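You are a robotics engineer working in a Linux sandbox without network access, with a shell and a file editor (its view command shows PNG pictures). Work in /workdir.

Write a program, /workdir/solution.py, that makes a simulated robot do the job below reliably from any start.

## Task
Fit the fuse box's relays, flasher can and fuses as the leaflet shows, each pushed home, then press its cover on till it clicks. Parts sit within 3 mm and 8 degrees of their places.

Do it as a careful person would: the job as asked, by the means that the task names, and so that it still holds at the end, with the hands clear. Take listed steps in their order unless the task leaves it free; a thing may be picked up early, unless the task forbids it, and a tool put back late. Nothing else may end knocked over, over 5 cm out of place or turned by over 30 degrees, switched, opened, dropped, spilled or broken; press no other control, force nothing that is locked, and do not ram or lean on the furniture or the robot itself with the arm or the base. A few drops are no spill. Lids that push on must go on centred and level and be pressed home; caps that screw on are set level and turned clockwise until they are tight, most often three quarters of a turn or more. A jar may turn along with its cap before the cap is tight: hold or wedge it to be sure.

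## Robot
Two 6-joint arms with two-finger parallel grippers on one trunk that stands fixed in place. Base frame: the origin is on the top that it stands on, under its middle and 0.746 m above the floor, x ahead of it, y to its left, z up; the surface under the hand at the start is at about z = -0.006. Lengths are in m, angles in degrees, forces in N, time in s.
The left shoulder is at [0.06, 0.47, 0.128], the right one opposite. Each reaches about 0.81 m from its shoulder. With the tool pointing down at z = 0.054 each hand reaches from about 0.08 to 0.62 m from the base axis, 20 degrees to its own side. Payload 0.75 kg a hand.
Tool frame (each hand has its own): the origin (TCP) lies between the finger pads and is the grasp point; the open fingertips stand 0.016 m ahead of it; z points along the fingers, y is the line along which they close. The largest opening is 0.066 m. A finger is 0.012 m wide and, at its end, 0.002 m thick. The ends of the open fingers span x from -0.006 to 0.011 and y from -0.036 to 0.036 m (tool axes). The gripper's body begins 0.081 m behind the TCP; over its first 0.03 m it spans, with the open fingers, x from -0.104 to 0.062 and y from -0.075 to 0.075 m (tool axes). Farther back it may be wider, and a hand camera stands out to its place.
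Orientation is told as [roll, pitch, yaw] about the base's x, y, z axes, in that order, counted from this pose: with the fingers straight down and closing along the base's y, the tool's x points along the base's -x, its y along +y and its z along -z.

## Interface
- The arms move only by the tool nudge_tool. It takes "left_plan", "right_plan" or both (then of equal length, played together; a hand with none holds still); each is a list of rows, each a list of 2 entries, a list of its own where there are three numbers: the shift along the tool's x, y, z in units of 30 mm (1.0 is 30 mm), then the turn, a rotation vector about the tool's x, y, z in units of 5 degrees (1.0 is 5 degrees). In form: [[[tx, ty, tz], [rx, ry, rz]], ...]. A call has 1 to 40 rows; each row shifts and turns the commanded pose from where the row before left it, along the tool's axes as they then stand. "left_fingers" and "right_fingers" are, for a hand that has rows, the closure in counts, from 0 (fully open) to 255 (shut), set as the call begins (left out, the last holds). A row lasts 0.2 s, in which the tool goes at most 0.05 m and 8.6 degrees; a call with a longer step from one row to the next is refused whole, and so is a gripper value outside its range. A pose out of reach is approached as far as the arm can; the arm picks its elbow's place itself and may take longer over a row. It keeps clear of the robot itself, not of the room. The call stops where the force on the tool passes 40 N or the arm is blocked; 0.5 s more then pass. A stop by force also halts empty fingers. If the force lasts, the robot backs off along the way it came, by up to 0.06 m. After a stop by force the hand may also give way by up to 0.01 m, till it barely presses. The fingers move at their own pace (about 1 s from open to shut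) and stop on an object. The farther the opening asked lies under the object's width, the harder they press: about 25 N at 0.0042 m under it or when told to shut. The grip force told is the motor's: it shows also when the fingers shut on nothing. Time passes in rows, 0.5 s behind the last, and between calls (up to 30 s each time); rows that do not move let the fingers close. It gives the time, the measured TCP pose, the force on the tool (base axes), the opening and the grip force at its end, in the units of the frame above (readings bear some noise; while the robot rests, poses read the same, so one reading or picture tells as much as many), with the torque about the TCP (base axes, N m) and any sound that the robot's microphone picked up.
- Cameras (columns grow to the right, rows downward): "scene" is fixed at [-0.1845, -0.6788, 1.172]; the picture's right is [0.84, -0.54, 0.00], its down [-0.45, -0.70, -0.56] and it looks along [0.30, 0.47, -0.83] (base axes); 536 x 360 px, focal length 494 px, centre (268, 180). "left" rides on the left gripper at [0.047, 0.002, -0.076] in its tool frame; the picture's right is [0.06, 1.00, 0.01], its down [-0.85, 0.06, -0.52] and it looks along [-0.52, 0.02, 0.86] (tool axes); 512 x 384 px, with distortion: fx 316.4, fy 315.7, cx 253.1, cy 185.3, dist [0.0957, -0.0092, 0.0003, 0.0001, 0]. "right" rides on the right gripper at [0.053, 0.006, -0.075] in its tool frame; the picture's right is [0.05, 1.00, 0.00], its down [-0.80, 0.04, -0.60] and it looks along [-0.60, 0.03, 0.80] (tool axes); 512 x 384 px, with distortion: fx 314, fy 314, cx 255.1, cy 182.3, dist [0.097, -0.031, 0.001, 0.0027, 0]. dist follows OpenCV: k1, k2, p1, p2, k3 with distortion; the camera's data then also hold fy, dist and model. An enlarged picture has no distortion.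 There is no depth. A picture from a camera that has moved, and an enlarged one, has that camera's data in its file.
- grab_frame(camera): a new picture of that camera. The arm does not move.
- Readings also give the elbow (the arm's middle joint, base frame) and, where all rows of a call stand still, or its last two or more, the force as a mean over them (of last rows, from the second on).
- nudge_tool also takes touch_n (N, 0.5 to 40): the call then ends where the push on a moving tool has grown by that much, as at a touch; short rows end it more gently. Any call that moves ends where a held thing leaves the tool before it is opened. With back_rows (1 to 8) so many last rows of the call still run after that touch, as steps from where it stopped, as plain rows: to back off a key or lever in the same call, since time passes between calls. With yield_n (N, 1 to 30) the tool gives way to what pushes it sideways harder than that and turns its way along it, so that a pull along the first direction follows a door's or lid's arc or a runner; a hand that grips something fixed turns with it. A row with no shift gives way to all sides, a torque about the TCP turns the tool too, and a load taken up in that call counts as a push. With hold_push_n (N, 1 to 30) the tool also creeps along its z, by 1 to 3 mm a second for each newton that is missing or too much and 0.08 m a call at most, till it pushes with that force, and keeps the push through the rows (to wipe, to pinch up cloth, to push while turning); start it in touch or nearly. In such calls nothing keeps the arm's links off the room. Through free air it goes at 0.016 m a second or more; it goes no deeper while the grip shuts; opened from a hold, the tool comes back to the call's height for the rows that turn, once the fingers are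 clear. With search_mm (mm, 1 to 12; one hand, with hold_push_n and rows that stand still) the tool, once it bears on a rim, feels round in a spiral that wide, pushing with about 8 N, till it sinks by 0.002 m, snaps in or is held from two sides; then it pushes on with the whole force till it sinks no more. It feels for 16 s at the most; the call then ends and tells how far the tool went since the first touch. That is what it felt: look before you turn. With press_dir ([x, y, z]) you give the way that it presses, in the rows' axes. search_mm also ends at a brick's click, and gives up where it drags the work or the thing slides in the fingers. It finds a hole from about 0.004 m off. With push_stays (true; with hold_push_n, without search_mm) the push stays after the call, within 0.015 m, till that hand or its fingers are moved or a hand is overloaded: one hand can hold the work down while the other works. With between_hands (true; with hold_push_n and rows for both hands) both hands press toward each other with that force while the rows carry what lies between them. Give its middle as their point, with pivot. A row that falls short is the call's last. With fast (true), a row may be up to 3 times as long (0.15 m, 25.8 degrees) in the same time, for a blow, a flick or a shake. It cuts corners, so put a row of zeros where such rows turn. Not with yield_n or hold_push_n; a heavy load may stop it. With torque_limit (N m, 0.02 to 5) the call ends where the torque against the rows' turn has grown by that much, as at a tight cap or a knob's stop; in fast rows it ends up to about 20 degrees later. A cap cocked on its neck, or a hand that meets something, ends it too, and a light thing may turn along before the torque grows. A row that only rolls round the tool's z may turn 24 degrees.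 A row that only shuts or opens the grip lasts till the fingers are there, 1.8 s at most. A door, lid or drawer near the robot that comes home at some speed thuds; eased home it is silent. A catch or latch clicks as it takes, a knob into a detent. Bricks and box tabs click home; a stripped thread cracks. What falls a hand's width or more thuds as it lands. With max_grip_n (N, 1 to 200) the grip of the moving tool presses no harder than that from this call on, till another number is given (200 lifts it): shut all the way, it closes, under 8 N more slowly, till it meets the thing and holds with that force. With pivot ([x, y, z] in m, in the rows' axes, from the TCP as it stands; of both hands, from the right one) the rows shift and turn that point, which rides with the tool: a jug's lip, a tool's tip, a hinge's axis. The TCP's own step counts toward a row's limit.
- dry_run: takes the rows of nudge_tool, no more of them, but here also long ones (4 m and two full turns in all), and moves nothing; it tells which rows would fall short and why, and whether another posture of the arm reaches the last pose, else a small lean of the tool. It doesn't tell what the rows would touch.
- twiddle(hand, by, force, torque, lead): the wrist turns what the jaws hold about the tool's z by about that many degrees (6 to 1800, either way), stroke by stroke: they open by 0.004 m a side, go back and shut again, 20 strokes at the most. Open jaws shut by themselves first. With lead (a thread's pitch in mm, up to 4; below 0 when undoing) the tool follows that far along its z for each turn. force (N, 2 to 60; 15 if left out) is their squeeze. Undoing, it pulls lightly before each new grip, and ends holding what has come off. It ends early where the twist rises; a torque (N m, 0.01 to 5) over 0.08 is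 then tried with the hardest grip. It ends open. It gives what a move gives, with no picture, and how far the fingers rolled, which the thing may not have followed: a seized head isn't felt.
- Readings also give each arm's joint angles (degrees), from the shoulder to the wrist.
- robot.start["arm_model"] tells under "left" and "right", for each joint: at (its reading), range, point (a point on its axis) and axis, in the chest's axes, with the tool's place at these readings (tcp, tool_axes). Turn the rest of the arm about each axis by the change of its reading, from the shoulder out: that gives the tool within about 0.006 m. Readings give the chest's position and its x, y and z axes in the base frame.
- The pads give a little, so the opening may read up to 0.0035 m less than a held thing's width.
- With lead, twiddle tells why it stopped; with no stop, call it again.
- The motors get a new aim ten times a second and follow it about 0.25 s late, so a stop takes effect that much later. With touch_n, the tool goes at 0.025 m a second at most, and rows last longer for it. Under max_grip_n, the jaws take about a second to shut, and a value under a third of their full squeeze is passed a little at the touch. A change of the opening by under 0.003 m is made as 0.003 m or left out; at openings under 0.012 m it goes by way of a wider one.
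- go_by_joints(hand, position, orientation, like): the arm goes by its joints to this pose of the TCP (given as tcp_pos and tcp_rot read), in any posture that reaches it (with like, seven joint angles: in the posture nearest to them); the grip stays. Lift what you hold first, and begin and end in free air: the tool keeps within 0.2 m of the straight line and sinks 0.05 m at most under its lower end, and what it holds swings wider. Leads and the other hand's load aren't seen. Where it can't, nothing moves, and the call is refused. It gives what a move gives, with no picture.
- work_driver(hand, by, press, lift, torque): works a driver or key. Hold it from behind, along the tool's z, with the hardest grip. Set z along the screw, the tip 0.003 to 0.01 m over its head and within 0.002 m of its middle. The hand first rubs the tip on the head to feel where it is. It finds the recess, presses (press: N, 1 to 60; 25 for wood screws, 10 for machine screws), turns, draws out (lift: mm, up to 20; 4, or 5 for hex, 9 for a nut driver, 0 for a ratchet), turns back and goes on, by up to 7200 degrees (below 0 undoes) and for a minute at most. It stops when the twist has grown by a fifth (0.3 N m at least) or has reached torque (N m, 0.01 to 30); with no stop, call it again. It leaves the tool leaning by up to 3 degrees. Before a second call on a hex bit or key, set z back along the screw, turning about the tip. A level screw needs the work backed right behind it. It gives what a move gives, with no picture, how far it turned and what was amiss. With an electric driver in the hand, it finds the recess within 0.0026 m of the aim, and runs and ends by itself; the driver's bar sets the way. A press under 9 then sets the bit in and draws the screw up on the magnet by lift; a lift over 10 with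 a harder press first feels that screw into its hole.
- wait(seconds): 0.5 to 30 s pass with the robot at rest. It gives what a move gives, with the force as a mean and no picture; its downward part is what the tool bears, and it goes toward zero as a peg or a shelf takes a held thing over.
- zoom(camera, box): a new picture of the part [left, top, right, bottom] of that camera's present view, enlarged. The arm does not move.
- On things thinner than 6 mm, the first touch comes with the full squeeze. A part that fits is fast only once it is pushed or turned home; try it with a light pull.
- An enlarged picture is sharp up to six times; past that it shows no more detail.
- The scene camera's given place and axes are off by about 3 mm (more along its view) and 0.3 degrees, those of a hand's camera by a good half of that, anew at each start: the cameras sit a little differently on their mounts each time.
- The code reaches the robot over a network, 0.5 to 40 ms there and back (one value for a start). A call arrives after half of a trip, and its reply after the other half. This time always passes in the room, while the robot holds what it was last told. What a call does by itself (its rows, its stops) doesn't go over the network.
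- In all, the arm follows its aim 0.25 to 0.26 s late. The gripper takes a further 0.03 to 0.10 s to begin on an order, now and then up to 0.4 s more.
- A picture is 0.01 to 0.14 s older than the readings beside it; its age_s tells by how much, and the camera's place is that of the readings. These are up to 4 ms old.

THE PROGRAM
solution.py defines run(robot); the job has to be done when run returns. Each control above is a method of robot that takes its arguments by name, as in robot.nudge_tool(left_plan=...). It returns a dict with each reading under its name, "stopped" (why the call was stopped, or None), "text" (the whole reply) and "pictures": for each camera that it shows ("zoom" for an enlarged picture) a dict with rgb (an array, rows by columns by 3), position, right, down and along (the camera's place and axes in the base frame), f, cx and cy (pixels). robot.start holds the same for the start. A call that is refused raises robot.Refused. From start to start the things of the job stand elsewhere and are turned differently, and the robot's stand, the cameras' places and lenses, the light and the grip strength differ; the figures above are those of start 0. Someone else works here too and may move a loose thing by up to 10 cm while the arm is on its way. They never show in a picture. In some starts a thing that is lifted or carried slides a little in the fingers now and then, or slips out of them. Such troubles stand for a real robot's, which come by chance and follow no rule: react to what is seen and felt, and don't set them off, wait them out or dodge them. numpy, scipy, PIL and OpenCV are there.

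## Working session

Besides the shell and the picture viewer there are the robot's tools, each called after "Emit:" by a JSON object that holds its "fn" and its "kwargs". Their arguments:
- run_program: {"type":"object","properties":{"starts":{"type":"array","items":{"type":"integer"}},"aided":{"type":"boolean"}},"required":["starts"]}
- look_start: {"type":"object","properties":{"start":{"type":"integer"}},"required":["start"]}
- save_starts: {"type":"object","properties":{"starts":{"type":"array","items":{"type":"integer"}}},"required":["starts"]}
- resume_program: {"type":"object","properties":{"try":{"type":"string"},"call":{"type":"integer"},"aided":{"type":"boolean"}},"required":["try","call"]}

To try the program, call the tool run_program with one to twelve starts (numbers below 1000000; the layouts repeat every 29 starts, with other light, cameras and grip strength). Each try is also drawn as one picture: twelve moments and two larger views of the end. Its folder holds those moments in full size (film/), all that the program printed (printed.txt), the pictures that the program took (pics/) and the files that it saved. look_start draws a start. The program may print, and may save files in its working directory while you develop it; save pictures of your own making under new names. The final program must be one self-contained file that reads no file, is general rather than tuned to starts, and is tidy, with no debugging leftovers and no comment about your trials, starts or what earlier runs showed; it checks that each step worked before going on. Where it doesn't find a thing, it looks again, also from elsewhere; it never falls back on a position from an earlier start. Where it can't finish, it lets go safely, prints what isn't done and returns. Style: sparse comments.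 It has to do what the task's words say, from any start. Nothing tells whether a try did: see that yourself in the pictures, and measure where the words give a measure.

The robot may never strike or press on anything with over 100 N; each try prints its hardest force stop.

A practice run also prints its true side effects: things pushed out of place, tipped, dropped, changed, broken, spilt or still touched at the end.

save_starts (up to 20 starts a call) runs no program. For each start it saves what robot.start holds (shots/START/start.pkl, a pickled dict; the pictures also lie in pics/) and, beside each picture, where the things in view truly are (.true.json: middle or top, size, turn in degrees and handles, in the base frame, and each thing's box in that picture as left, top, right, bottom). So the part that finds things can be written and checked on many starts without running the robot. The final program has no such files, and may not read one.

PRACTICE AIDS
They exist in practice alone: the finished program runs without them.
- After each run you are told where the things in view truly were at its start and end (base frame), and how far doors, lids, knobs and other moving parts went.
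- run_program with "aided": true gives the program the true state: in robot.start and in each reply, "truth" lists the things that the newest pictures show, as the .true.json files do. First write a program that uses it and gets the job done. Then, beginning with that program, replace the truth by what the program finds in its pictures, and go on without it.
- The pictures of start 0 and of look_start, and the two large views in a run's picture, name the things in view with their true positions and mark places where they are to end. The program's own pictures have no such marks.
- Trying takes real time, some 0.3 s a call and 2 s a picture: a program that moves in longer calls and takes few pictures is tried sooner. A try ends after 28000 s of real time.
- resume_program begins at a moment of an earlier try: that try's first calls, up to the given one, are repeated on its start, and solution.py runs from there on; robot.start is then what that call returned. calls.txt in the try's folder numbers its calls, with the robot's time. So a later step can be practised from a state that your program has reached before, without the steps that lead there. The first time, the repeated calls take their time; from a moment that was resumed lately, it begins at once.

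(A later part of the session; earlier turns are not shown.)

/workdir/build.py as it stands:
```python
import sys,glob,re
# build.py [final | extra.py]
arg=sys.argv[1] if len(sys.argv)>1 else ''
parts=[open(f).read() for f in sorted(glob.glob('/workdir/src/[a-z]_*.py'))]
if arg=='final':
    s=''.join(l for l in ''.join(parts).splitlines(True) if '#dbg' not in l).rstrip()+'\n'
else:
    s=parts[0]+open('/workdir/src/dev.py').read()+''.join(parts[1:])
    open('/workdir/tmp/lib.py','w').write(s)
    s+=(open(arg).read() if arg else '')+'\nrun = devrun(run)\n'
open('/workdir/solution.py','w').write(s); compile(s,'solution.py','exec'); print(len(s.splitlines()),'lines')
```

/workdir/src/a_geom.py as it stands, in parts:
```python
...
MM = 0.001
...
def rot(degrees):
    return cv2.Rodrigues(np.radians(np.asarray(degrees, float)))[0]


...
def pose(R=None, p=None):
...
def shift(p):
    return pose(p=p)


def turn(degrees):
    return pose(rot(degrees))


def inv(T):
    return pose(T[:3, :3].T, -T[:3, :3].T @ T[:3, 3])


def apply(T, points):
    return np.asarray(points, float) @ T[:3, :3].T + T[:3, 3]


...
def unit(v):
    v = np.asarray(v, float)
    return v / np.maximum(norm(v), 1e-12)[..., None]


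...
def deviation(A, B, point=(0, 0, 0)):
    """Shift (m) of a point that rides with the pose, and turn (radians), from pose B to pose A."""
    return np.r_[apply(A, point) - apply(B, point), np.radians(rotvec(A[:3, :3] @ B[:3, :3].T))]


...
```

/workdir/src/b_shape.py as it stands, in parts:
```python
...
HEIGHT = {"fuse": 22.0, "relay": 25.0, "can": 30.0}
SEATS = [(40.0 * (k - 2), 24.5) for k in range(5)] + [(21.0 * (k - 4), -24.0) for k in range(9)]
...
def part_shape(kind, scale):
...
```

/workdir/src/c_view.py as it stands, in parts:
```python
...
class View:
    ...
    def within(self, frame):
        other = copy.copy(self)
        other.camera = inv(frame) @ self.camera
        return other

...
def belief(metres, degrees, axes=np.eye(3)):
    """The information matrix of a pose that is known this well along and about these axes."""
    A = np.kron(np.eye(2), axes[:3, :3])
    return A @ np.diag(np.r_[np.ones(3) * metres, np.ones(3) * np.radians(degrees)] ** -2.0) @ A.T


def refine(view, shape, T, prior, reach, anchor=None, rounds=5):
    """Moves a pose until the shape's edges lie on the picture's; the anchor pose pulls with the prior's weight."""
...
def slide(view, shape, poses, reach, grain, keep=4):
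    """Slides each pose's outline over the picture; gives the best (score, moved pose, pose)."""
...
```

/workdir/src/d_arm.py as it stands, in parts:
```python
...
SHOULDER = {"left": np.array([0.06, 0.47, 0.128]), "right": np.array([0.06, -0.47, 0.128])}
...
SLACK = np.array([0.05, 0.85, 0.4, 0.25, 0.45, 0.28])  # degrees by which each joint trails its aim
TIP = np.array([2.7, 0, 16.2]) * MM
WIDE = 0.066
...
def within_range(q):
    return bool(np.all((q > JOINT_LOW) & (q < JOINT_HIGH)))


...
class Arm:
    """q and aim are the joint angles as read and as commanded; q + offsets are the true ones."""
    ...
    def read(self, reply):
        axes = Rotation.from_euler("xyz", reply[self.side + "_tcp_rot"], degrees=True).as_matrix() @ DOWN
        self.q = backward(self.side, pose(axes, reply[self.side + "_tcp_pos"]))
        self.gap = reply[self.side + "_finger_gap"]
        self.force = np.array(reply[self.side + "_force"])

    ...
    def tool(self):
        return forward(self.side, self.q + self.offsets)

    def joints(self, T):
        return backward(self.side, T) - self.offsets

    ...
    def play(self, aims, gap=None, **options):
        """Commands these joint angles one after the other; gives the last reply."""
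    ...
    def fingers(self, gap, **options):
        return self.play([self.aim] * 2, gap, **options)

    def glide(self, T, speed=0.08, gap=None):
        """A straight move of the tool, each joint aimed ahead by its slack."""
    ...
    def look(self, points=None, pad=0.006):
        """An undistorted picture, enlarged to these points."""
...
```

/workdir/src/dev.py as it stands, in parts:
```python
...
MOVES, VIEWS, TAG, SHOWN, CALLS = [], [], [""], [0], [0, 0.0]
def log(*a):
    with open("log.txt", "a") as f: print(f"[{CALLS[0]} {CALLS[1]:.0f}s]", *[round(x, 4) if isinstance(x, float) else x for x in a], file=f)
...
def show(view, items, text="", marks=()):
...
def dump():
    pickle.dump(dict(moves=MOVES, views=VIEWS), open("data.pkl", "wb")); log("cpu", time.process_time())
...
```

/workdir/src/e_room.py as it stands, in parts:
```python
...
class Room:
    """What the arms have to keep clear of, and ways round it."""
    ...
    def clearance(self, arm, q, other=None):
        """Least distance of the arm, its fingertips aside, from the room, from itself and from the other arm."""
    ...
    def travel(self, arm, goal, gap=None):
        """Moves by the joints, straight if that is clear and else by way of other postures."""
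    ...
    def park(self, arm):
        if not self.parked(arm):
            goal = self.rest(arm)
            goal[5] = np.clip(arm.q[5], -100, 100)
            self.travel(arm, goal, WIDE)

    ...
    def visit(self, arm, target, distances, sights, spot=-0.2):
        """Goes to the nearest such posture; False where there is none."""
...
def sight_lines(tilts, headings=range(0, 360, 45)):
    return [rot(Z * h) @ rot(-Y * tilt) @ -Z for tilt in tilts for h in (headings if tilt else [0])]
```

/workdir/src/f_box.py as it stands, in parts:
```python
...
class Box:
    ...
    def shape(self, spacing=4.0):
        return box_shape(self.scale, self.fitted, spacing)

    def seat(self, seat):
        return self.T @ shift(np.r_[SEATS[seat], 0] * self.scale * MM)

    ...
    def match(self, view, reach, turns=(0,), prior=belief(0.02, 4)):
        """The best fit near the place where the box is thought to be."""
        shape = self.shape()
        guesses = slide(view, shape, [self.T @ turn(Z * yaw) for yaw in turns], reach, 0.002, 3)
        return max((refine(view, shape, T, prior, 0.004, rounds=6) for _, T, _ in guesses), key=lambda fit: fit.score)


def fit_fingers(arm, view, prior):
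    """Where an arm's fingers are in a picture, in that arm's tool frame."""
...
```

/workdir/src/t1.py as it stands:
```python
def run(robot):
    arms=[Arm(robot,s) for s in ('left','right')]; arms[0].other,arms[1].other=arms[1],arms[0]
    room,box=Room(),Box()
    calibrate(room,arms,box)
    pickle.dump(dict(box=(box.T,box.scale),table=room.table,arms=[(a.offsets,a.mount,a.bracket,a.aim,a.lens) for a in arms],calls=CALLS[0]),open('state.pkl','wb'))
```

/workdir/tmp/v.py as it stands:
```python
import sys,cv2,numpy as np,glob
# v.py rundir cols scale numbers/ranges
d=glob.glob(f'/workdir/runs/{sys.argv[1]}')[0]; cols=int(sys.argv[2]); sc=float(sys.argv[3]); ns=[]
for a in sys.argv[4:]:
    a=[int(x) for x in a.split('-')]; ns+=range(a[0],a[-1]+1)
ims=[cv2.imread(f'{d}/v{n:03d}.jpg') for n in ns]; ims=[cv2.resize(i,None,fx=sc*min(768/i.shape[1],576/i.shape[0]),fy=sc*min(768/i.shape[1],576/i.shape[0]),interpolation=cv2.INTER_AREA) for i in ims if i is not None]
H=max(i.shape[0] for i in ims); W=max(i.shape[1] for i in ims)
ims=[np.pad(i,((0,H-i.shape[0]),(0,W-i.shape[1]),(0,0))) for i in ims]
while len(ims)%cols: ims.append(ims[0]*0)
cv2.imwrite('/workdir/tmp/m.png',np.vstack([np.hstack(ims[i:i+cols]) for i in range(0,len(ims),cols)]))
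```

Emit:
{"fn": "run_program", "kwargs": {"starts": [9,17]}}

```text
start 9: the program ran to its end; ended at 75 s after 36 calls; force stops 0; side effects: none; picture: runs/011_start9/film.png
truly, at the start (base frame, m): fuse box middle [0.25, -0.016, 0.01], turned -82.0 degrees; red fuse middle [0.055, 0.093, -0.001], turned 22.0 degrees; yellow fuse middle [0.386, 0.181, -0.001], turned 119.0 degrees; yellow fuse middle [0.451, -0.003, -0.001], turned -148.0 degrees; green fuse middle [0.16, -0.044, -0.001], turned -46.0 degrees; blue fuse middle [0.161, -0.147, -0.001], turned 119.0 degrees; orange fuse middle [0.144, 0.087, -0.001], turned -36.0 degrees; green fuse middle [0.442, 0.089, -0.001], turned -1.0 degrees; yellow fuse middle [0.385, 0.233, -0.001], turned 63.0 degrees; orange fuse middle [0.384, 0.295, -0.001], turned 73.0 degrees; black relay middle [0.379, -0.27, 0.009], turned -47.0 degrees; white relay middle [0.284, -0.336, 0.009], turned 166.0 degrees; black relay middle [0.478, -0.091, 0.009], turned -123.0 degrees; flasher can middle [0.204, -0.294, 0.009], turned -34.0 degrees; black relay middle [0.138, -0.241, 0.009], turned -46.0 degrees; fuse box cover middle [0.363, 0.014, 0.025], turned -81.0 degrees
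truly, at the end (base frame, m): fuse box middle [0.25, -0.016, 0.01], turned -82.0 degrees; red fuse middle [0.055, 0.093, -0.001], turned 22.0 degrees; yellow fuse middle [0.386, 0.181, -0.001], turned 119.0 degrees; yellow fuse middle [0.451, -0.003, -0.001], turned -148.0 degrees; green fuse middle [0.16, -0.044, -0.001], turned -46.0 degrees; blue fuse middle [0.161, -0.147, -0.001], turned 119.0 degrees; orange fuse middle [0.144, 0.087, -0.001], turned -36.0 degrees; green fuse middle [0.442, 0.089, -0.001], turned -1.0 degrees; yellow fuse middle [0.385, 0.233, -0.001], turned 63.0 degrees; orange fuse middle [0.384, 0.295, -0.001], turned 73.0 degrees; black relay middle [0.379, -0.27, 0.009], turned -47.0 degrees; white relay middle [0.284, -0.336, 0.009], turned 166.0 degrees; black relay middle [0.478, -0.091, 0.009], turned -123.0 degrees; flasher can middle [0.204, -0.294, 0.009], turned -34.0 degrees; black relay middle [0.138, -0.241, 0.009], turned -46.0 degrees; fuse box cover middle [0.363, 0.014, 0.025], turned -81.0 degrees

start 17: the program ran to its end; ended at 87 s after 37 calls; force stops 0; side effects: none; picture: runs/011_start17/film.png
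truly, at the start (base frame, m): fuse box middle [0.282, -0.239, 0.012], turned -158.0 degrees; red fuse middle [0.309, 0.065, 0.001], turned -2.0 degrees; yellow fuse middle [0.445, -0.055, 0.001], turned -175.0 degrees; yellow fuse middle [0.229, 0.012, 0.001], turned 15.0 degrees; green fuse middle [0.116, -0.128, 0.001], turned 3.0 degrees; blue fuse middle [0.034, -0.135, 0.001], turned 95.0 degrees; orange fuse middle [0.378, 0.101, 0.001], turned 172.0 degrees; green fuse middle [0.383, -0.067, 0.001], turned -111.0 degrees; yellow fuse middle [0.212, -0.379, 0.001], turned -176.0 degrees; orange fuse middle [0.075, 0.028, 0.001], turned 127.0 degrees; black relay middle [0.277, -0.374, 0.011], turned 149.0 degrees; white relay middle [0.265, -0.546, 0.011], turned -71.0 degrees; black relay middle [0.507, -0.402, 0.011], turned -159.0 degrees; flasher can middle [0.538, -0.467, 0.012], turned -143.0 degrees; black relay middle [0.365, -0.339, 0.011], turned -162.0 degrees; fuse box cover middle [0.464, -0.245, 0.028], turned 96.0 degrees
truly, at the end (base frame, m): fuse box middle [0.282, -0.239, 0.012], turned -158.0 degrees; red fuse middle [0.309, 0.065, 0.001], turned -2.0 degrees; yellow fuse middle [0.445, -0.055, 0.001], turned -175.0 degrees; green fuse middle [0.116, -0.128, 0.001], turned 3.0 degrees; blue fuse middle [0.034, -0.135, 0.001], turned 95.0 degrees; orange fuse middle [0.378, 0.101, 0.001], turned 172.0 degrees; green fuse middle [0.383, -0.067, 0.001], turned -111.0 degrees; yellow fuse middle [0.212, -0.379, 0.001], turned -176.0 degrees; orange fuse middle [0.075, 0.028, 0.001], turned 127.0 degrees; black relay middle [0.277, -0.374, 0.011], turned 149.0 degrees; white relay middle [0.265, -0.546, 0.011], turned -71.0 degrees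; black relay middle [0.507, -0.402, 0.011], turned -159.0 degrees; flasher can middle [0.538, -0.467, 0.012], turned -143.0 degrees; black relay middle [0.365, -0.339, 0.011], turned -162.0 degrees; fuse box cover middle [0.464, -0.245, 0.028], turned 96.0 degrees; fuse block middle [0.272, -0.063, 0.007], turned -76.0 degrees
```

```bash
cd /workdir; cat runs/011_start9/log.txt runs/011_start17/log.txt; python tmp/v.py 011_start17 6 0.35 1-18
```

```text
[2 1s] v001 2 find box 0.86
[5 6s] v002 5 calib 0.82 [2.53 0.97]
[7 12s] v003 7 calib 0.80 [2.27 1.02]
[9 16s] v004 9 calib 0.88 [0.79 1.57]
[11 19s] v005 11 calib 0.85 [2.49 0.54]
[13 26s] v006 13 calib 0.90 [1.51 0.81]
[15 30s] v007 15 calib 0.89 [0.99 0.36]
[17 32s] v008 17 calib 0.81 [1.97 0.53]
[19 37s] v009 19 calib 0.85 [0.87 0.53]
[22 43s] v010 22 calib 0.91 [4.24 6.96]
[24 47s] v011 24 calib 0.89 [2.01 1.43]
[26 52s] v012 26 calib 0.80 [3.05 0.98]
[28 56s] v013 28 calib 0.83 [0.41 0.63]
[30 64s] v014 30 calib 0.88 [1.16 0.48]
[32 67s] v015 32 calib 0.84 [1.08 0.32]
[34 70s] v016 34 calib 0.82 [0.76 0.49]
[36 75s] v017 36 calib 0.86 [0.92 0.27]
[36 75s] calib [-0.9  -7.81  7.79  0.05 -0.07 -0.19 -1.53] [-0.96  0.13  0.01  2.06  0.05  5.11  0.57  1.76  0.18  0.23  0.04 -0.03] [ 0.45 -0.19 -0.2  -0.35  0.76  0.45 -1.7   2.23 -0.54  0.05 -0.04  0.04] rms [0.87 0.69 0.78 1.01 1.23 0.79] 17 [0.11 0.17 0.11 0.06 0.14 0.14] box [246.4  -15.47  24.1 ] -82.0093 0.9447 -0.0042
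[36 75s] cpu 15.1786
[2 2s] v001 2 find box 0.74
[5 8s] v002 5 calib 0.87 [8.24 0.64]
[7 13s] v003 7 calib 0.89 [3.49 1.25]
[9 16s] v004 9 calib 0.72 [2.66 0.79]
[11 19s] v005 11 calib 0.79 [0.57 0.05]
[13 22s] v006 13 calib 0.85 [1.09 0.56]
[15 29s] v007 15 calib 0.88 [0.86 0.46]
[17 35s] v008 17 calib 0.89 [1.19 0.65]
[19 40s] v009 19 calib 0.80 [0.69 0.3 ]
[22 51s] v010 22 calib 0.81 [9.2  2.16]
[25 62s] v011 25 calib 0.71 [7.57 1.37]
[27 65s] v012 27 calib 0.85 [2.16 0.65]
[29 70s] v013 29 calib 0.88 [2.5  1.25]
[31 72s] v014 31 calib 0.88 [0.86 0.32]
[33 78s] v015 33 calib 0.87 [0.65 0.99]
[35 81s] v016 35 calib 0.84 [0.73 0.38]
[37 86s] v017 37 calib 0.88 [1.1  0.61]
[37 86s] calib [-8.63  0.24 -5.15  0.03  0.27 -2.23  2.54] [ 0.35 -0.55 -0.1  -1.05 -0.19  0.15 -0.34  2.22 -1.59  0.21 -0.2  -0.03] [-0.92 -0.15 -0.4   2.36  0.02  1.51 -0.55  2.28 -2.82 -0.01  0.04  0.07] rms [0.52 0.52 0.69 1.28 0.98 0.66] 17 [0.11 0.17 0.08 0.04 0.14 0.09] box [ 284.11 -238.94   28.93] -157.7659 0.9854 -0.0006
[37 86s] cpu 15.5496[ WARN:0@0.049] global loadsave.cpp:275 findDecoder imread_('/workdir/runs/011_start17/v018.jpg'): can't open/read file: check file path/integrity
```

View /workdir/tmp/m.png

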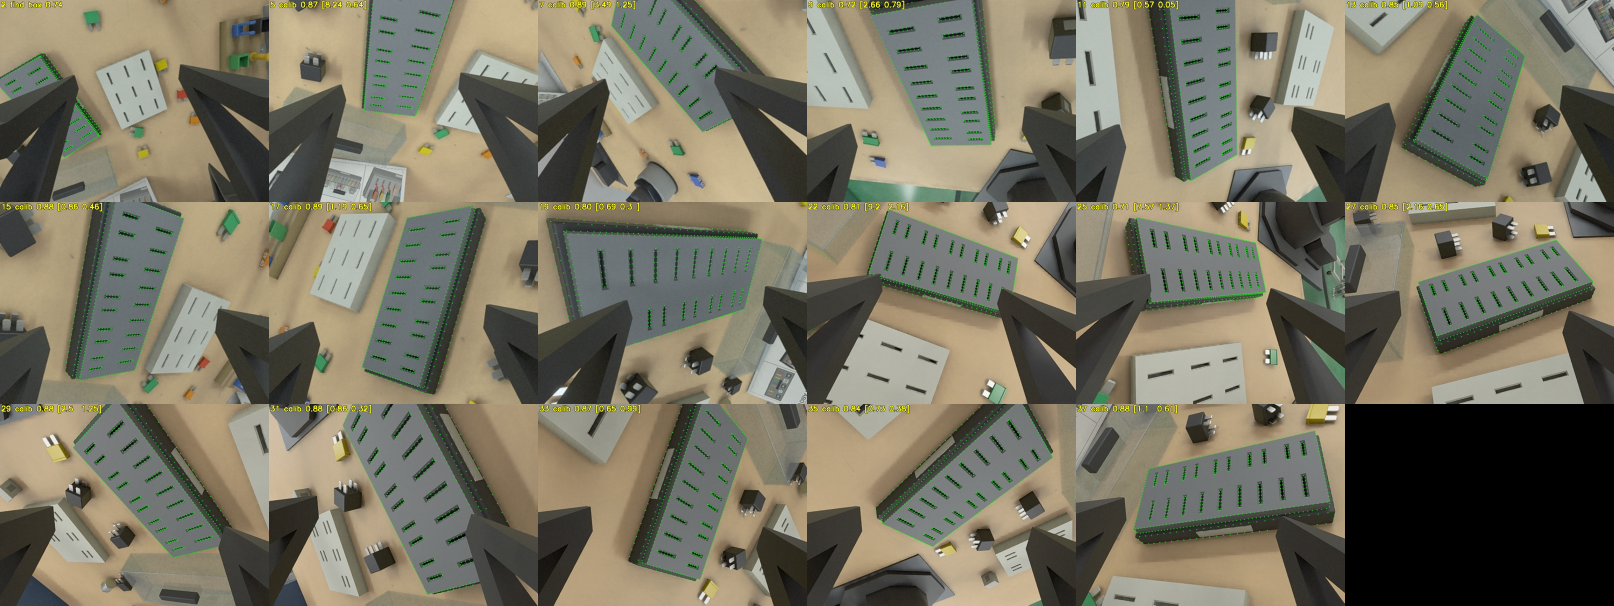

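```bash
cd /workdir && cat > src/g_part.py <<'EOF'
# ---------------------------------------------------------------- parts

def grasp(point, approach, closing):
    """The tool pose with the fingertips at a point."""
    return pose(np.c_[np.cross(closing, approach), closing, approach], point) @ shift(-TIP)


class Part:
    """T is its pose where it lies; held is its pose in the tool frame of the arm that has it."""

    def __init__(self, kind, scale):
        self.kind, self.unit, self.shape = kind, scale * MM, part_shape(kind, scale)
        self.hang = 0.03
        self.colour = self.T = self.held = None
        self.across = X

    def width(self, closing):
        return (6.8 if self.kind == "fuse" and abs(closing[0]) > 0.7 else 28) * self.unit

    def corners(self, T):
        return apply(T, np.vstack(self.shape.corners))

    def grasps(self, end):
        """Tool poses in the part's frame that hold it from its 'head', its 'foot' or its 'side'."""
        fuse, height = self.kind == "fuse", HEIGHT[self.kind]
        if end == "side":
            middle = {"fuse": 9.5, "relay": 12.5, "can": 16}[self.kind]
            ways = [(Z * middle + way * (3.4 if fuse else 5), way, np.cross(Z, way)) for way in (-self.across, self.across)]
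        else:
            ways = [(Z * (height - 9.5), -Z, self.across) if end == "head" else (Z * (height - 16), Z, self.across)]
        return [grasp(point * self.unit, approach, sign * closing) for point, approach, closing in ways for sign in (1, -1)]

    def resting_poses(self, place, yaws, rare):
        """Poses on a level surface, with the middle over a place on it."""
        fuse, poses = self.kind == "fuse", []
        tilt = {"fuse": 87, "relay": 90, "can": 92}[self.kind]
        attitudes = [rot(Y * tilt)]
        if rare:
            rolls = range(20, 180, 20) if self.kind == "can" else [90]
            attitudes = [rot(Y * 90) @ rot(Z * roll) for roll in rolls] + [np.eye(3)] + [rot(X * 180)] * (not fuse)
        for R in attitudes:
            low = (self.corners(pose(R)) - R @ self.shape.centre)[:, 2].min()
            poses += [pose(rot(Z * yaw) @ R, place - Z * low) @ shift(-self.shape.centre) for yaw in yaws]
        return poses


def track(view, shape, T, prior, reach, turns=((0, 0, 0),)):
    """The best fit of a shape near a pose."""
    middle = apply(T, shape.centre)
    poses = [shift(middle) @ turn(degrees) @ shift(-middle) @ T for degrees in turns]
    guesses = slide(view, shape, poses, reach, 0.0007, 3)
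    return max((refine(view, shape, guess, prior, 0.0015, anchor=T) for _, guess, _ in guesses), key=lambda fit: fit.score)


EOF
cat > src/t2.py <<'EOF'
def load_state(robot,path):
    S=pickle.load(open(path,'rb')); arms=[]
    for side,(o,m,b,aim,lens) in zip(('left','right'),S['arms']):
        a=Arm.__new__(Arm); a.robot,a.side,a.offsets,a.mount,a.bracket,a.aim,a.lens,a.load=robot,side,o,m,b,aim,lens,None; arms.append(a)
    arms[0].other,arms[1].other=arms[1],arms[0]; r=robot.wait(seconds=0.5)
    for a in arms: a.read(r)
    room,box=Room(),Box(); box.T,box.scale=S['box']; room.table=S['table']; box.fitted=S.get('fitted',{})
    return arms,room,box,S
def save_state(arms,room,box,name='state.pkl',**more):
    pickle.dump(dict(box=(box.T,box.scale),fitted=box.fitted,table=room.table,arms=[(a.offsets,a.mount,a.bracket,a.aim,a.lens) for a in arms],calls=CALLS[0],**more),open(name,'wb')); log('saved',name)
def dv(A,B,p=(0,0,0)): return deviation(A,B,p)*np.repeat([1000,57.3],3)
def rep(arm,T,t): log(t,arm.side,'err',dv(arm.tool,T,TIP),'F',arm.force,'lag',arm.aim-arm.q,'gap',arm.gap)
def own(arm,part,prior,reach=0.004):
    v=arm.look(part.corners(arm.tool@part.held)).within(arm.tool); f=track(v,part.shape,part.held,prior,reach,[Y*a for a in(-6,0,6)]); show(v,[(part.shape,f.T)],f'own {f.score:.2f} {dv(f.T,part.held,part.shape.centre).round(1)}'); return f
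def one(room,box,A,kind,xy,seat,flip):
    B=A.other; part=Part(kind,box.scale); place=np.r_[xy,room.table]; TAG[0]='pick'
    room.park(B); room.visit(A,place,(0.2,0.25),sight_lines((0,15)),0)
    v=A.look(place+Z*0.01,0.035); g=slide(v,part.shape,part.resting_poses(place,range(0,360,6),False),0.015,0.001,5)
    f=max((refine(v,part.shape,T,belief([.01,.01,.002],[1,1,10]),0.002) for _,T,_ in g),key=lambda f:f.score); part.T=f.T; show(v,[(part.shape,f.T)],f'find {f.score:.2f} {apply(f.T,part.shape.centre)*1000}')
    G=[G for G in part.grasps('side') if (part.T@G)[2,2]<0 and G[2,0]*flip>0][0]
    room.travel(A,A.joints(shift(Z*0.08)@part.T@G),part.width(G[:3,1])+0.014)
    A.glide(shift(Z*0.025)@part.T@G); rep(A,shift(Z*0.025)@part.T@G,'pre')
    v=A.look(part.corners(part.T)); f=track(v,part.shape,part.T,belief([.005,.005,.0015],[1,1,4]),0.006); show(v,[(part.shape,f.T)],f'pre {f.score:.2f} {dv(f.T,part.T,part.shape.centre).round(1)}'); part.T=f.T
    T=part.T@G; A.glide(T,0.04); rep(A,T,'down'); A.fingers(0); rep(A,T,'shut'); part.held=inv(A.tool)@part.T; A.load=part
    A.glide(shift(Z*0.1)@T,0.12); rep(A,shift(Z*0.1)@T,'up'); part.held=own(A,part,belief([.002,.002,.0015],[3,5,4])).T
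    TAG[0]='hand'; best=None
    for Gb in part.grasps('head'):
        a,b=inv(part.held)[:3,2],Gb[:3,2]; u,w=unit(a+b),unit(a-b); to=-Y*np.sign(SHOULDER[A.side][1])
        H=pose(np.c_[-Z,to,np.cross(-Z,to)]@np.c_[u,w,np.cross(u,w)].T,(0.25,0,0.125))
        qa,qb=A.joints(H@inv(part.held)),B.joints(H@Gb); log('hand-over',qa,qb,room.clearance(B,qb,qa))
        if within_range(qb) and(best is None or abs(qb[5])<best[0]): best=(abs(qb[5]),H,Gb)
    _,H,Gb=best
    room.travel(A,A.joints(H@inv(part.held))); H=A.tool@part.held
    room.travel(B,B.joints(H@Gb@shift(-Z*0.04)),part.width(Gb[:3,1])+0.016); rep(B,H@Gb@shift(-Z*0.04),'pre')
    v=B.look(part.corners(H)); f=track(v,part.shape,H,belief(0.0015,1.5),0.006); show(v,[(part.shape,f.T)],f'taker {f.score:.2f} {dv(f.T,H,part.shape.centre).round(1)}'); H=f.T
    B.glide(H@Gb,0.05); rep(B,H@Gb,'in'); show(A.look(part.corners(H),0.015),[],'in'); B.robot.zoom(camera='scene',box=[180,100,330,200])
    B.fingers(0); rep(B,H@Gb,'shut'); rep(A,H@inv(part.held),'giver'); show(A.look(part.corners(H),0.015),[],'shut')
    A.fingers(0.042); A.load=None; B.load=part; part.held=inv(B.tool)@H; A.glide(A.tool@shift(-Z*0.05)); rep(B,H@Gb,'free')
    v=A.look(part.corners(H),0.015); ff=fit_fingers(B,v,belief(0.0015,0.4)); v=v.within(B.tool@ff.T)
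    pr=belief([.002,.0015,.002],[2,5,2]); f=track(v,part.shape,part.held,pr,0.005,[Y*a for a in(-6,0,6)]); show(v,[(part.shape,f.T)],f'giver {f.score:.2f} {dv(f.T,part.held,part.shape.centre).round(1)} fing {ff.score:.2f} {dv(ff.T,np.eye(4),TIP)}'); part.held=f.T
    part.held=own(B,part,np.linalg.inv(np.linalg.inv(f.information+pr)+np.linalg.inv(belief(0.0005,0.5)))).T; log('held vs nominal',dv(part.held,inv(Gb),part.shape.centre))
    room.park(A); TAG[0]='insert'
    fl=min((0,180),key=lambda a:abs(B.joints(box.seat(seat)@turn(Z*a)@inv(part.held))[5]))
    at=lambda h: box.seat(seat)@shift(Z*h)@turn(Z*fl)@inv(part.held)
    room.travel(B,B.joints(at(0.08)))
    for h in (0.08,0.025):
        if h<0.08: B.glide(at(h)); rep(B,at(h),'hover')
        v=B.look(box.corners()); f=box.match(v,0.01,prior=belief([.005,.005,.001],[.3,.3,2])); show(v,[(box.shape(),f.T)],f'box {f.score:.2f} {dv(f.T,box.T,np.r_[SEATS[seat],0]*MM).round(1)}'); box.T=f.T
    own(B,part,belief(0.0005,1))
    B.glide(at(0.013),0.02); rep(B,at(0.013),'low'); show(B.look(box.seat(seat)[:3,3],0.025),[],'low')
    save_state([A,B] if A.side=='left' else [B,A],room,box,f'state{seat}.pkl',held=part.held,fl=fl)
    for h in (8,4,0,-3,-6,-9,-12,-15):
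        q=B.joints(at(h*MM)); B.play([(B.aim+q+np.sign(q-B.joints(at(h*MM+0.005)))*SLACK*[0,1,1,0,1,0])/2,q+np.sign(q-B.joints(at(h*MM+0.005)))*SLACK*[0,1,1,0,1,0]]); rep(B,at(0),f'push {h}')
        if h in(4,-6,-15): show(B.look(box.seat(seat)[:3,3]+Z*0.01,0.025),[],f'push {h}')
    B.play([B.q]*2); B.fingers(part.width(X)+0.007); rep(B,at(0),'open'); B.glide(shift(Z*0.08)@B.tool); B.load=None; B.fingers(WIDE)
    S=box.seat(seat); v=B.look(part.corners(S),0.015); show(v,[(part.shape,S)],'done'); box.fitted[seat]=kind
def run(robot):
    arms,room,box,S=load_state(robot,'/workdir/runs/011_start9/state.pkl'); room.back=0.5
    one(room,box,arms[1],'relay',(0.379,-0.27),0,1)
    one(room,box,arms[0],'fuse',(0.386,0.181),6,1)
EOF
python build.py src/t2.py
```

```text
965 lines
```

Emit:
{"fn": "resume_program", "kwargs": {"try": "011_start9", "call": 36}}

```text
start 9: the program ran to its end; ended at 164 s after 92 calls; force stops 0; side effects: none; picture: runs/012_start9/film.png
truly, at the start (base frame, m): fuse box middle [0.25, -0.016, 0.01], turned -82.0 degrees; red fuse middle [0.055, 0.093, -0.001], turned 22.0 degrees; yellow fuse middle [0.386, 0.181, -0.001], turned 119.0 degrees; yellow fuse middle [0.451, -0.003, -0.001], turned -148.0 degrees; green fuse middle [0.16, -0.044, -0.001], turned -46.0 degrees; blue fuse middle [0.161, -0.147, -0.001], turned 119.0 degrees; orange fuse middle [0.144, 0.087, -0.001], turned -36.0 degrees; green fuse middle [0.442, 0.089, -0.001], turned -1.0 degrees; yellow fuse middle [0.385, 0.233, -0.001], turned 63.0 degrees; orange fuse middle [0.384, 0.295, -0.001], turned 73.0 degrees; black relay middle [0.379, -0.27, 0.009], turned -47.0 degrees; white relay middle [0.284, -0.336, 0.009], turned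 166.0 degrees; black relay middle [0.478, -0.091, 0.009], turned -123.0 degrees; flasher can middle [0.204, -0.294, 0.009], turned -34.0 degrees; black relay middle [0.138, -0.241, 0.009], turned -46.0 degrees; fuse box cover middle [0.363, 0.014, 0.025], turned -81.0 degrees
truly, at the end (base frame, m): fuse box middle [0.252, -0.015, 0.01], turned -81.0 degrees; red fuse middle [0.055, 0.093, -0.001], turned 22.0 degrees; yellow fuse middle [0.222, 0.041, 0.028], turned 99.0 degrees; yellow fuse middle [0.451, -0.003, -0.001], turned -148.0 degrees; green fuse middle [0.16, -0.044, -0.001], turned -46.0 degrees; blue fuse middle [0.161, -0.147, -0.001], turned 119.0 degrees; orange fuse middle [0.144, 0.087, -0.001], turned -36.0 degrees; green fuse middle [0.442, 0.089, -0.001], turned -1.0 degrees; yellow fuse middle [0.385, 0.233, -0.001], turned 63.0 degrees; orange fuse middle [0.384, 0.295, -0.001], turned 73.0 degrees; black relay middle [0.264, 0.063, 0.03], turned -81.0 degrees; white relay middle [0.284, -0.336, 0.009], turned 166.0 degrees; black relay middle [0.478, -0.091, 0.009], turned -123.0 degrees; flasher can middle [0.204, -0.294, 0.009], turned -34.0 degrees; black relay middle [0.138, -0.241, 0.009], turned -46.0 degrees; fuse box cover middle [0.363, 0.014, 0.025], turned -81.0 degrees
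```

```bash
cd /workdir; cat runs/012_start9/log.txt; python tmp/v.py 012_start9 6 0.35 1-32
```

```text
[4 81s] v001 4 find 0.72 [ 376.59 -268.47   10.73]
[6 84s] pre right err [-0.91 -0.96 -2.84  0.33  0.3  -0.24] F [-0.4  0.4  1.9] lag [ 0.35  0.72 -0.05 -0.78  0.07  0.62] gap 0.0401
[7 84s] v002 7 pre 0.76 [-0.1 -0.6  0.1  0.4  0.1  0. ]
[8 85s] down right err [-1.38 -0.28 -4.    0.03  0.27  0.06] F [1.  0.4 2.3] lag [ 0.07  0.46  0.04 -0.46  0.09 -0.08] gap 0.0401
[9 86s] shut right err [-1.82  0.03 -4.5   0.1   0.34  0.46] F [-1.   0.3  2. ] lag [ 0.05  0.42 -0.01 -0.6   0.17  0.39] gap 0.0252
[10 88s] up right err [-2.01 -0.45 -2.25  0.13  0.24  0.17] F [ 0.1  0.2 -3.7] lag [ 0.03 -0.74 -1.01 -0.5   0.81  0.55] gap 0.0252
[11 88s] v003 11 own 0.84 [ 0.5 -1.3 -0.7  0.3 -1.  -0.4]
[11 88s] hand-over [ 59.6   10.69 106.7   46.66  28.84 115.25] [-56.76   6.18 110.11 -49.04  31.45 -28.98] 0.0104
[11 88s] hand-over [ 59.6   10.69 106.7   46.66  28.84 115.25] [-57.49   5.7  110.75 -48.82  30.86 150.38] 0.0104
[13 95s] pre left err [ 1.56  1.46 -5.92  0.58  0.05  0.  ] F [-2.5  3.1  0.2] lag [-0.28  0.33 -0.67 -0.22 -0.31 -0.75] gap 0.0422
[14 95s] v004 14 taker 0.73 [ 1.4  0.3 -0.6  1.6  0.3  0.2]
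[15 97s] in left err [ 1.98  2.39 -5.62  0.69 -0.24  0.14] F [-1.6  3.6 -0.3] lag [-0.22  0.51 -0.75 -0.26 -0.12 -0.3 ] gap 0.0422
[16 97s] v005 16 in
[18 98s] shut left err [ 0.95 -0.99 -3.86  0.38 -0.27  0.16] F [-2.   1.5  0.3] lag [ 0.14  0.34 -0.3  -0.29  0.08  0.09] gap 0.0252
[18 98s] giver right err [-3.74  1.04 -0.89 -1.49  0.28 -0.18] F [0.5 1.5 1.3] lag [-0.05  0.29 -0.15 -0.46 -0.12  0.99] gap 0.0252
[19 98s] v006 19 shut
[21 100s] free left err [ 1.04 -0.86 -3.99  0.49 -0.26  0.06] F [-2.4  3.2 -0.8] lag [ 0.1   0.29 -0.21 -0.44 -0.09  0.14] gap 0.0252
[22 100s] v007 22 giver 0.66 [1.1 2.  0.5 1.9 0.5 0.5] fing 0.63 [ 2.39 -0.58 -0.2   0.05 -0.11  0.09]
[23 100s] v008 23 own 0.69 [ 0.4  0.2 -0.2 -1.5  0.8 -0.4]
[23 100s] held vs nominal [ 2.59 -0.07 -3.15  0.88  1.47 -0.03]
[26 105s] v009 26 box 0.74 [ 0.3  0.4  0.3  0.1 -0.  -0.2]
[27 107s] hover left err [ 0.69  1.43 -5.36  0.74  0.06 -0.14] F [ 0.4 -1.8  1.4] lag [ 0.02  0.19  0.37 -0.54 -0.45  0.21] gap 0.0252
[28 107s] v010 28 box 0.64 [-1.6 -0.4 -0.2 -0.   0.   1. ]
[29 107s] v011 29 own 0.74 [ 0.  -0.1 -0.  -0.7 -0.4  0.4]
[30 108s] low left err [ 1.04  0.45 -4.71  0.41 -0.02  0.08] F [ 1.5 -1.4  3. ] lag [-0.1   0.25  0.41 -0.47 -0.23 -0.16] gap 0.0252
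[31 108s] v012 31 low
[31 108s] saved state0.pkl
[32 110s] push 8 left err [ 1.78  0.18  7.29  0.27 -0.26 -0.13] F [-0.3  0.7  8.1] lag [-0.05  0.6   0.66 -0.38 -0.59 -0.03] gap 0.0252
[33 110s] push 4 left err [ 1.98  0.26  4.6   0.2  -0.37 -0.45] F [ 1.   0.7 11.5] lag [-0.04  0.77  0.65 -0.46 -0.63 -0.31] gap 0.0252
[34 110s] v013 34 push 4
[35 111s] push 0 left err [ 2.37  0.13  3.49  0.11 -0.39 -0.46] F [-0.6  2.5 15.8] lag [-0.09  1.01  0.86 -0.43 -0.98 -0.39] gap 0.0252
[36 112s] push -3 left err [ 2.58 -0.99  2.78 -0.26 -0.58 -0.58] F [-1.2  3.8 18.1] lag [-0.04  1.27  0.9  -0.44 -0.88 -0.46] gap 0.0252
[37 113s] push -6 left err [ 2.66 -1.43  0.88 -0.36 -0.59 -0.59] F [-0.9  3.7 19.2] lag [-0.04  1.36  0.99 -0.41 -0.96 -0.48] gap 0.0252
[38 113s] v014 38 push -6
[39 114s] push -9 left err [ 2.85 -1.19 -0.33 -0.55 -0.64 -0.51] F [ 0.1  2.6 19.3] lag [-0.1   1.66  0.87 -0.36 -0.94 -0.47] gap 0.0252
[40 115s] push -12 left err [ 3.08 -1.52 -0.82 -0.63 -0.76 -0.51] F [-1.9  6.  22.2] lag [-0.07  1.88  1.03 -0.44 -1.2  -0.42] gap 0.0252
[41 116s] push -15 left err [ 4.05 -2.85 -1.44 -1.01 -0.85 -0.53] F [-0.9  5.3 25.4] lag [-0.15  2.05  1.24 -0.35 -1.19 -0.55] gap 0.0252
[42 116s] v015 42 push -15
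[44 118s] open left err [ 5.08 -1.7  -1.2  -0.72 -1.19 -0.63] F [ 0.1  0.7 -0.4] lag [-0.04 -0.   -0.03 -0.39 -0.07 -0.  ] gap 0.0333
[47 121s] v016 47 done
[49 123s] v017 49 find 0.77 [384.75 179.34  -3.45]
[51 128s] pre left err [-1.13  0.21 -3.74  0.36  0.16  0.03] F [ 1.2 -0.7  2.9] lag [ 0.11  0.44  0.26 -0.45 -0.26  0.58] gap 0.0401
[52 128s] v018 52 pre 0.79 [-0.9  0.1  2.  -0.4 -0.2  0.1]
[53 129s] down left err [-0.2   0.81 -0.51  0.4   0.42  0.13] F [-2.3  2.4  9.5] lag [ 0.    0.58  0.77 -0.31 -1.13  0.41] gap 0.0398
[54 130s] shut left err [ 2.28  1.72 -0.49  0.27  0.09  0.23] F [ 0.2  0.8 10. ] lag [-0.25  0.58  0.77 -0.43 -0.79  0.33] gap 0.0248
[55 132s] up left err [ 0.21  3.08 -2.32  0.48  0.06  0.44] F [ 0.2  0.4 -2.8] lag [-0.2  -0.88 -0.8  -0.12  0.53  0.12] gap 0.0248
[56 132s] v019 56 own 0.72 [-0.3 -2.8  0.2  0.2  1.9 -0.3]
[56 132s] hand-over [ -58.87    9.42  106.43  -44.22   31.22 -124.62] [  58.58    6.8   109.29   42.71   31.22 -151.71] 0.0129
[56 132s] hand-over [ -58.87    9.42  106.43  -44.22   31.22 -124.62] [ 57.86   7.28 108.64  42.97  31.78  27.61] 0.0129
[58 138s] pre right err [ 1.69  0.26 -4.25 -0.5   0.14 -0.16] F [-1.6 -3.4  0.1] lag [ 0.12  0.24 -0.25  0.55 -0.37 -0.5 ] gap 0.0221
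[59 138s] v020 59 taker 0.80 [-0.3  0.9  0.2 -0.2 -0.2  0.2]
[60 139s] in right err [ 0.99 -0.1  -4.38 -0.38  0.05 -0.33] F [-1.9 -3.6  0.2] lag [ 0.01  0.41 -0.52  0.45 -0.02 -0.54] gap 0.0221
[61 139s] v021 61 in
[63 140s] shut right err [ 0.97  2.06 -3.31 -0.07 -0.05 -0.22] F [-0.4 -2.   0.3] lag [-0.1   0.24 -0.23  0.13  0.1  -0.25] gap 0.0065
[63 140s] giver left err [-0.02 -1.1  -0.05 -0.02  0.16 -0.2 ] F [ 2.  -5.  -0.7] lag [ 0.1  -1.01  0.41 -1.23 -0.06  1.13] gap 0.0248
[64 140s] v022 64 shut
[66 143s] free right err [ 0.97  2.06 -3.32 -0.07 -0.15 -0.12] F [-0.8 -1.5  0.7] lag [-0.1   0.24 -0.24  0.13  0.1  -0.1 ] gap 0.0065
[67 143s] v023 67 giver 0.68 [ 0.5 -2.  -0.6 -1.5 -0.3  0.5] fing 0.89 [-0.15  0.26 -0.04 -0.02  0.03  0.02]
[68 143s] v024 68 own 0.60 [ 0.1  1.2 -0.4  0.1  0.1  0.5]
[68 143s] held vs nominal [ 1.53  0.11 -4.84 -1.51  0.05  1.06]
[71 148s] v025 71 box 0.88 [ 2.2 -1.3  0.2 -0.2 -0.2 -0.7]
[72 150s] hover right err [ 0.52  1.59 -5.79 -0.39  0.02 -0.18] F [0.8 1.4 2. ] lag [-0.08 -0.18  1.15  0.34 -0.55  0.06] gap 0.0065
[73 150s] v026 73 box 0.83 [-0.7 -0.2 -0.8  0.  -0.2  0.2]
[74 150s] v027 74 own 0.53 [ 0.  -0.1  0.   0.4  0.7 -0.4]
[75 151s] low right err [ 2.67  0.38 -4.21 -0.28 -0.5  -0.03] F [3.2 8.3 1.8] lag [ 0.09 -1.45  0.67  0.32 -0.24 -0.38] gap 0.0065
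[76 151s] v028 76 low
[76 151s] saved state6.pkl
[77 152s] push 8 right err [ 2.7   0.48  8.57 -0.07 -0.57 -0.22] F [-2.3 -6.7 10.2] lag [ 0.04  0.66  0.86  0.57 -0.62 -0.28] gap 0.0065
[78 153s] push 4 right err [ 1.95  0.55  4.59 -0.3  -0.41 -0.62] F [-0.7 -4.4 10. ] lag [ 0.    0.45  1.25  0.46 -1.08 -0.7 ] gap 0.0065
[79 153s] v029 79 push 4
[80 154s] push 0 right err [ 1.87  0.82  2.87 -0.08 -0.47 -0.62] F [-0.7 -1.  15.1] lag [-0.02  0.72  1.2   0.47 -1.08 -0.72] gap 0.0065
[81 155s] push -3 right err [ 2.49  1.    1.26  0.13 -0.54 -0.61] F [-0.7 -1.2 12.6] lag [ 0.04  0.92  1.11  0.47 -0.96 -0.66] gap 0.0065
[82 156s] push -6 right err [ 2.49  1.11 -1.14  0.13 -0.54 -0.61] F [ 0.2 -1.8 17. ] lag [ 0.03  0.93  1.2   0.47 -1.07 -0.67] gap 0.0065
[83 156s] v030 83 push -6
[84 157s] push -9 right err [ 2.71  1.68 -1.25  0.34 -0.6  -0.6 ] F [-0.4 -3.2 17.7] lag [ 0.03  1.16  1.36  0.47 -1.23 -0.66] gap 0.0065
[85 158s] push -12 right err [ 2.94  2.3  -1.28  0.77 -0.73 -0.6 ] F [-1.3 -1.1 20.1] lag [ 0.03  1.58  1.17  0.47 -1.01 -0.66] gap 0.0065
[86 159s] push -15 right err [ 2.96  2.57 -1.29  0.99 -0.8  -0.59] F [-0.2 -3.7 24.4] lag [ 0.02  1.9   1.17  0.47 -1.11 -0.66] gap 0.0065
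[87 159s] v031 87 push -15
[89 161s] open right err [ 2.76  2.84 -2.09  0.89 -0.82 -0.69] F [-0.3  0.5  0.3] lag [-0.06 -0.17  0.11  0.02 -0.05 -0.2 ] gap 0.0136
[92 164s] v032 92 done
[92 164s] cpu 6.999
```

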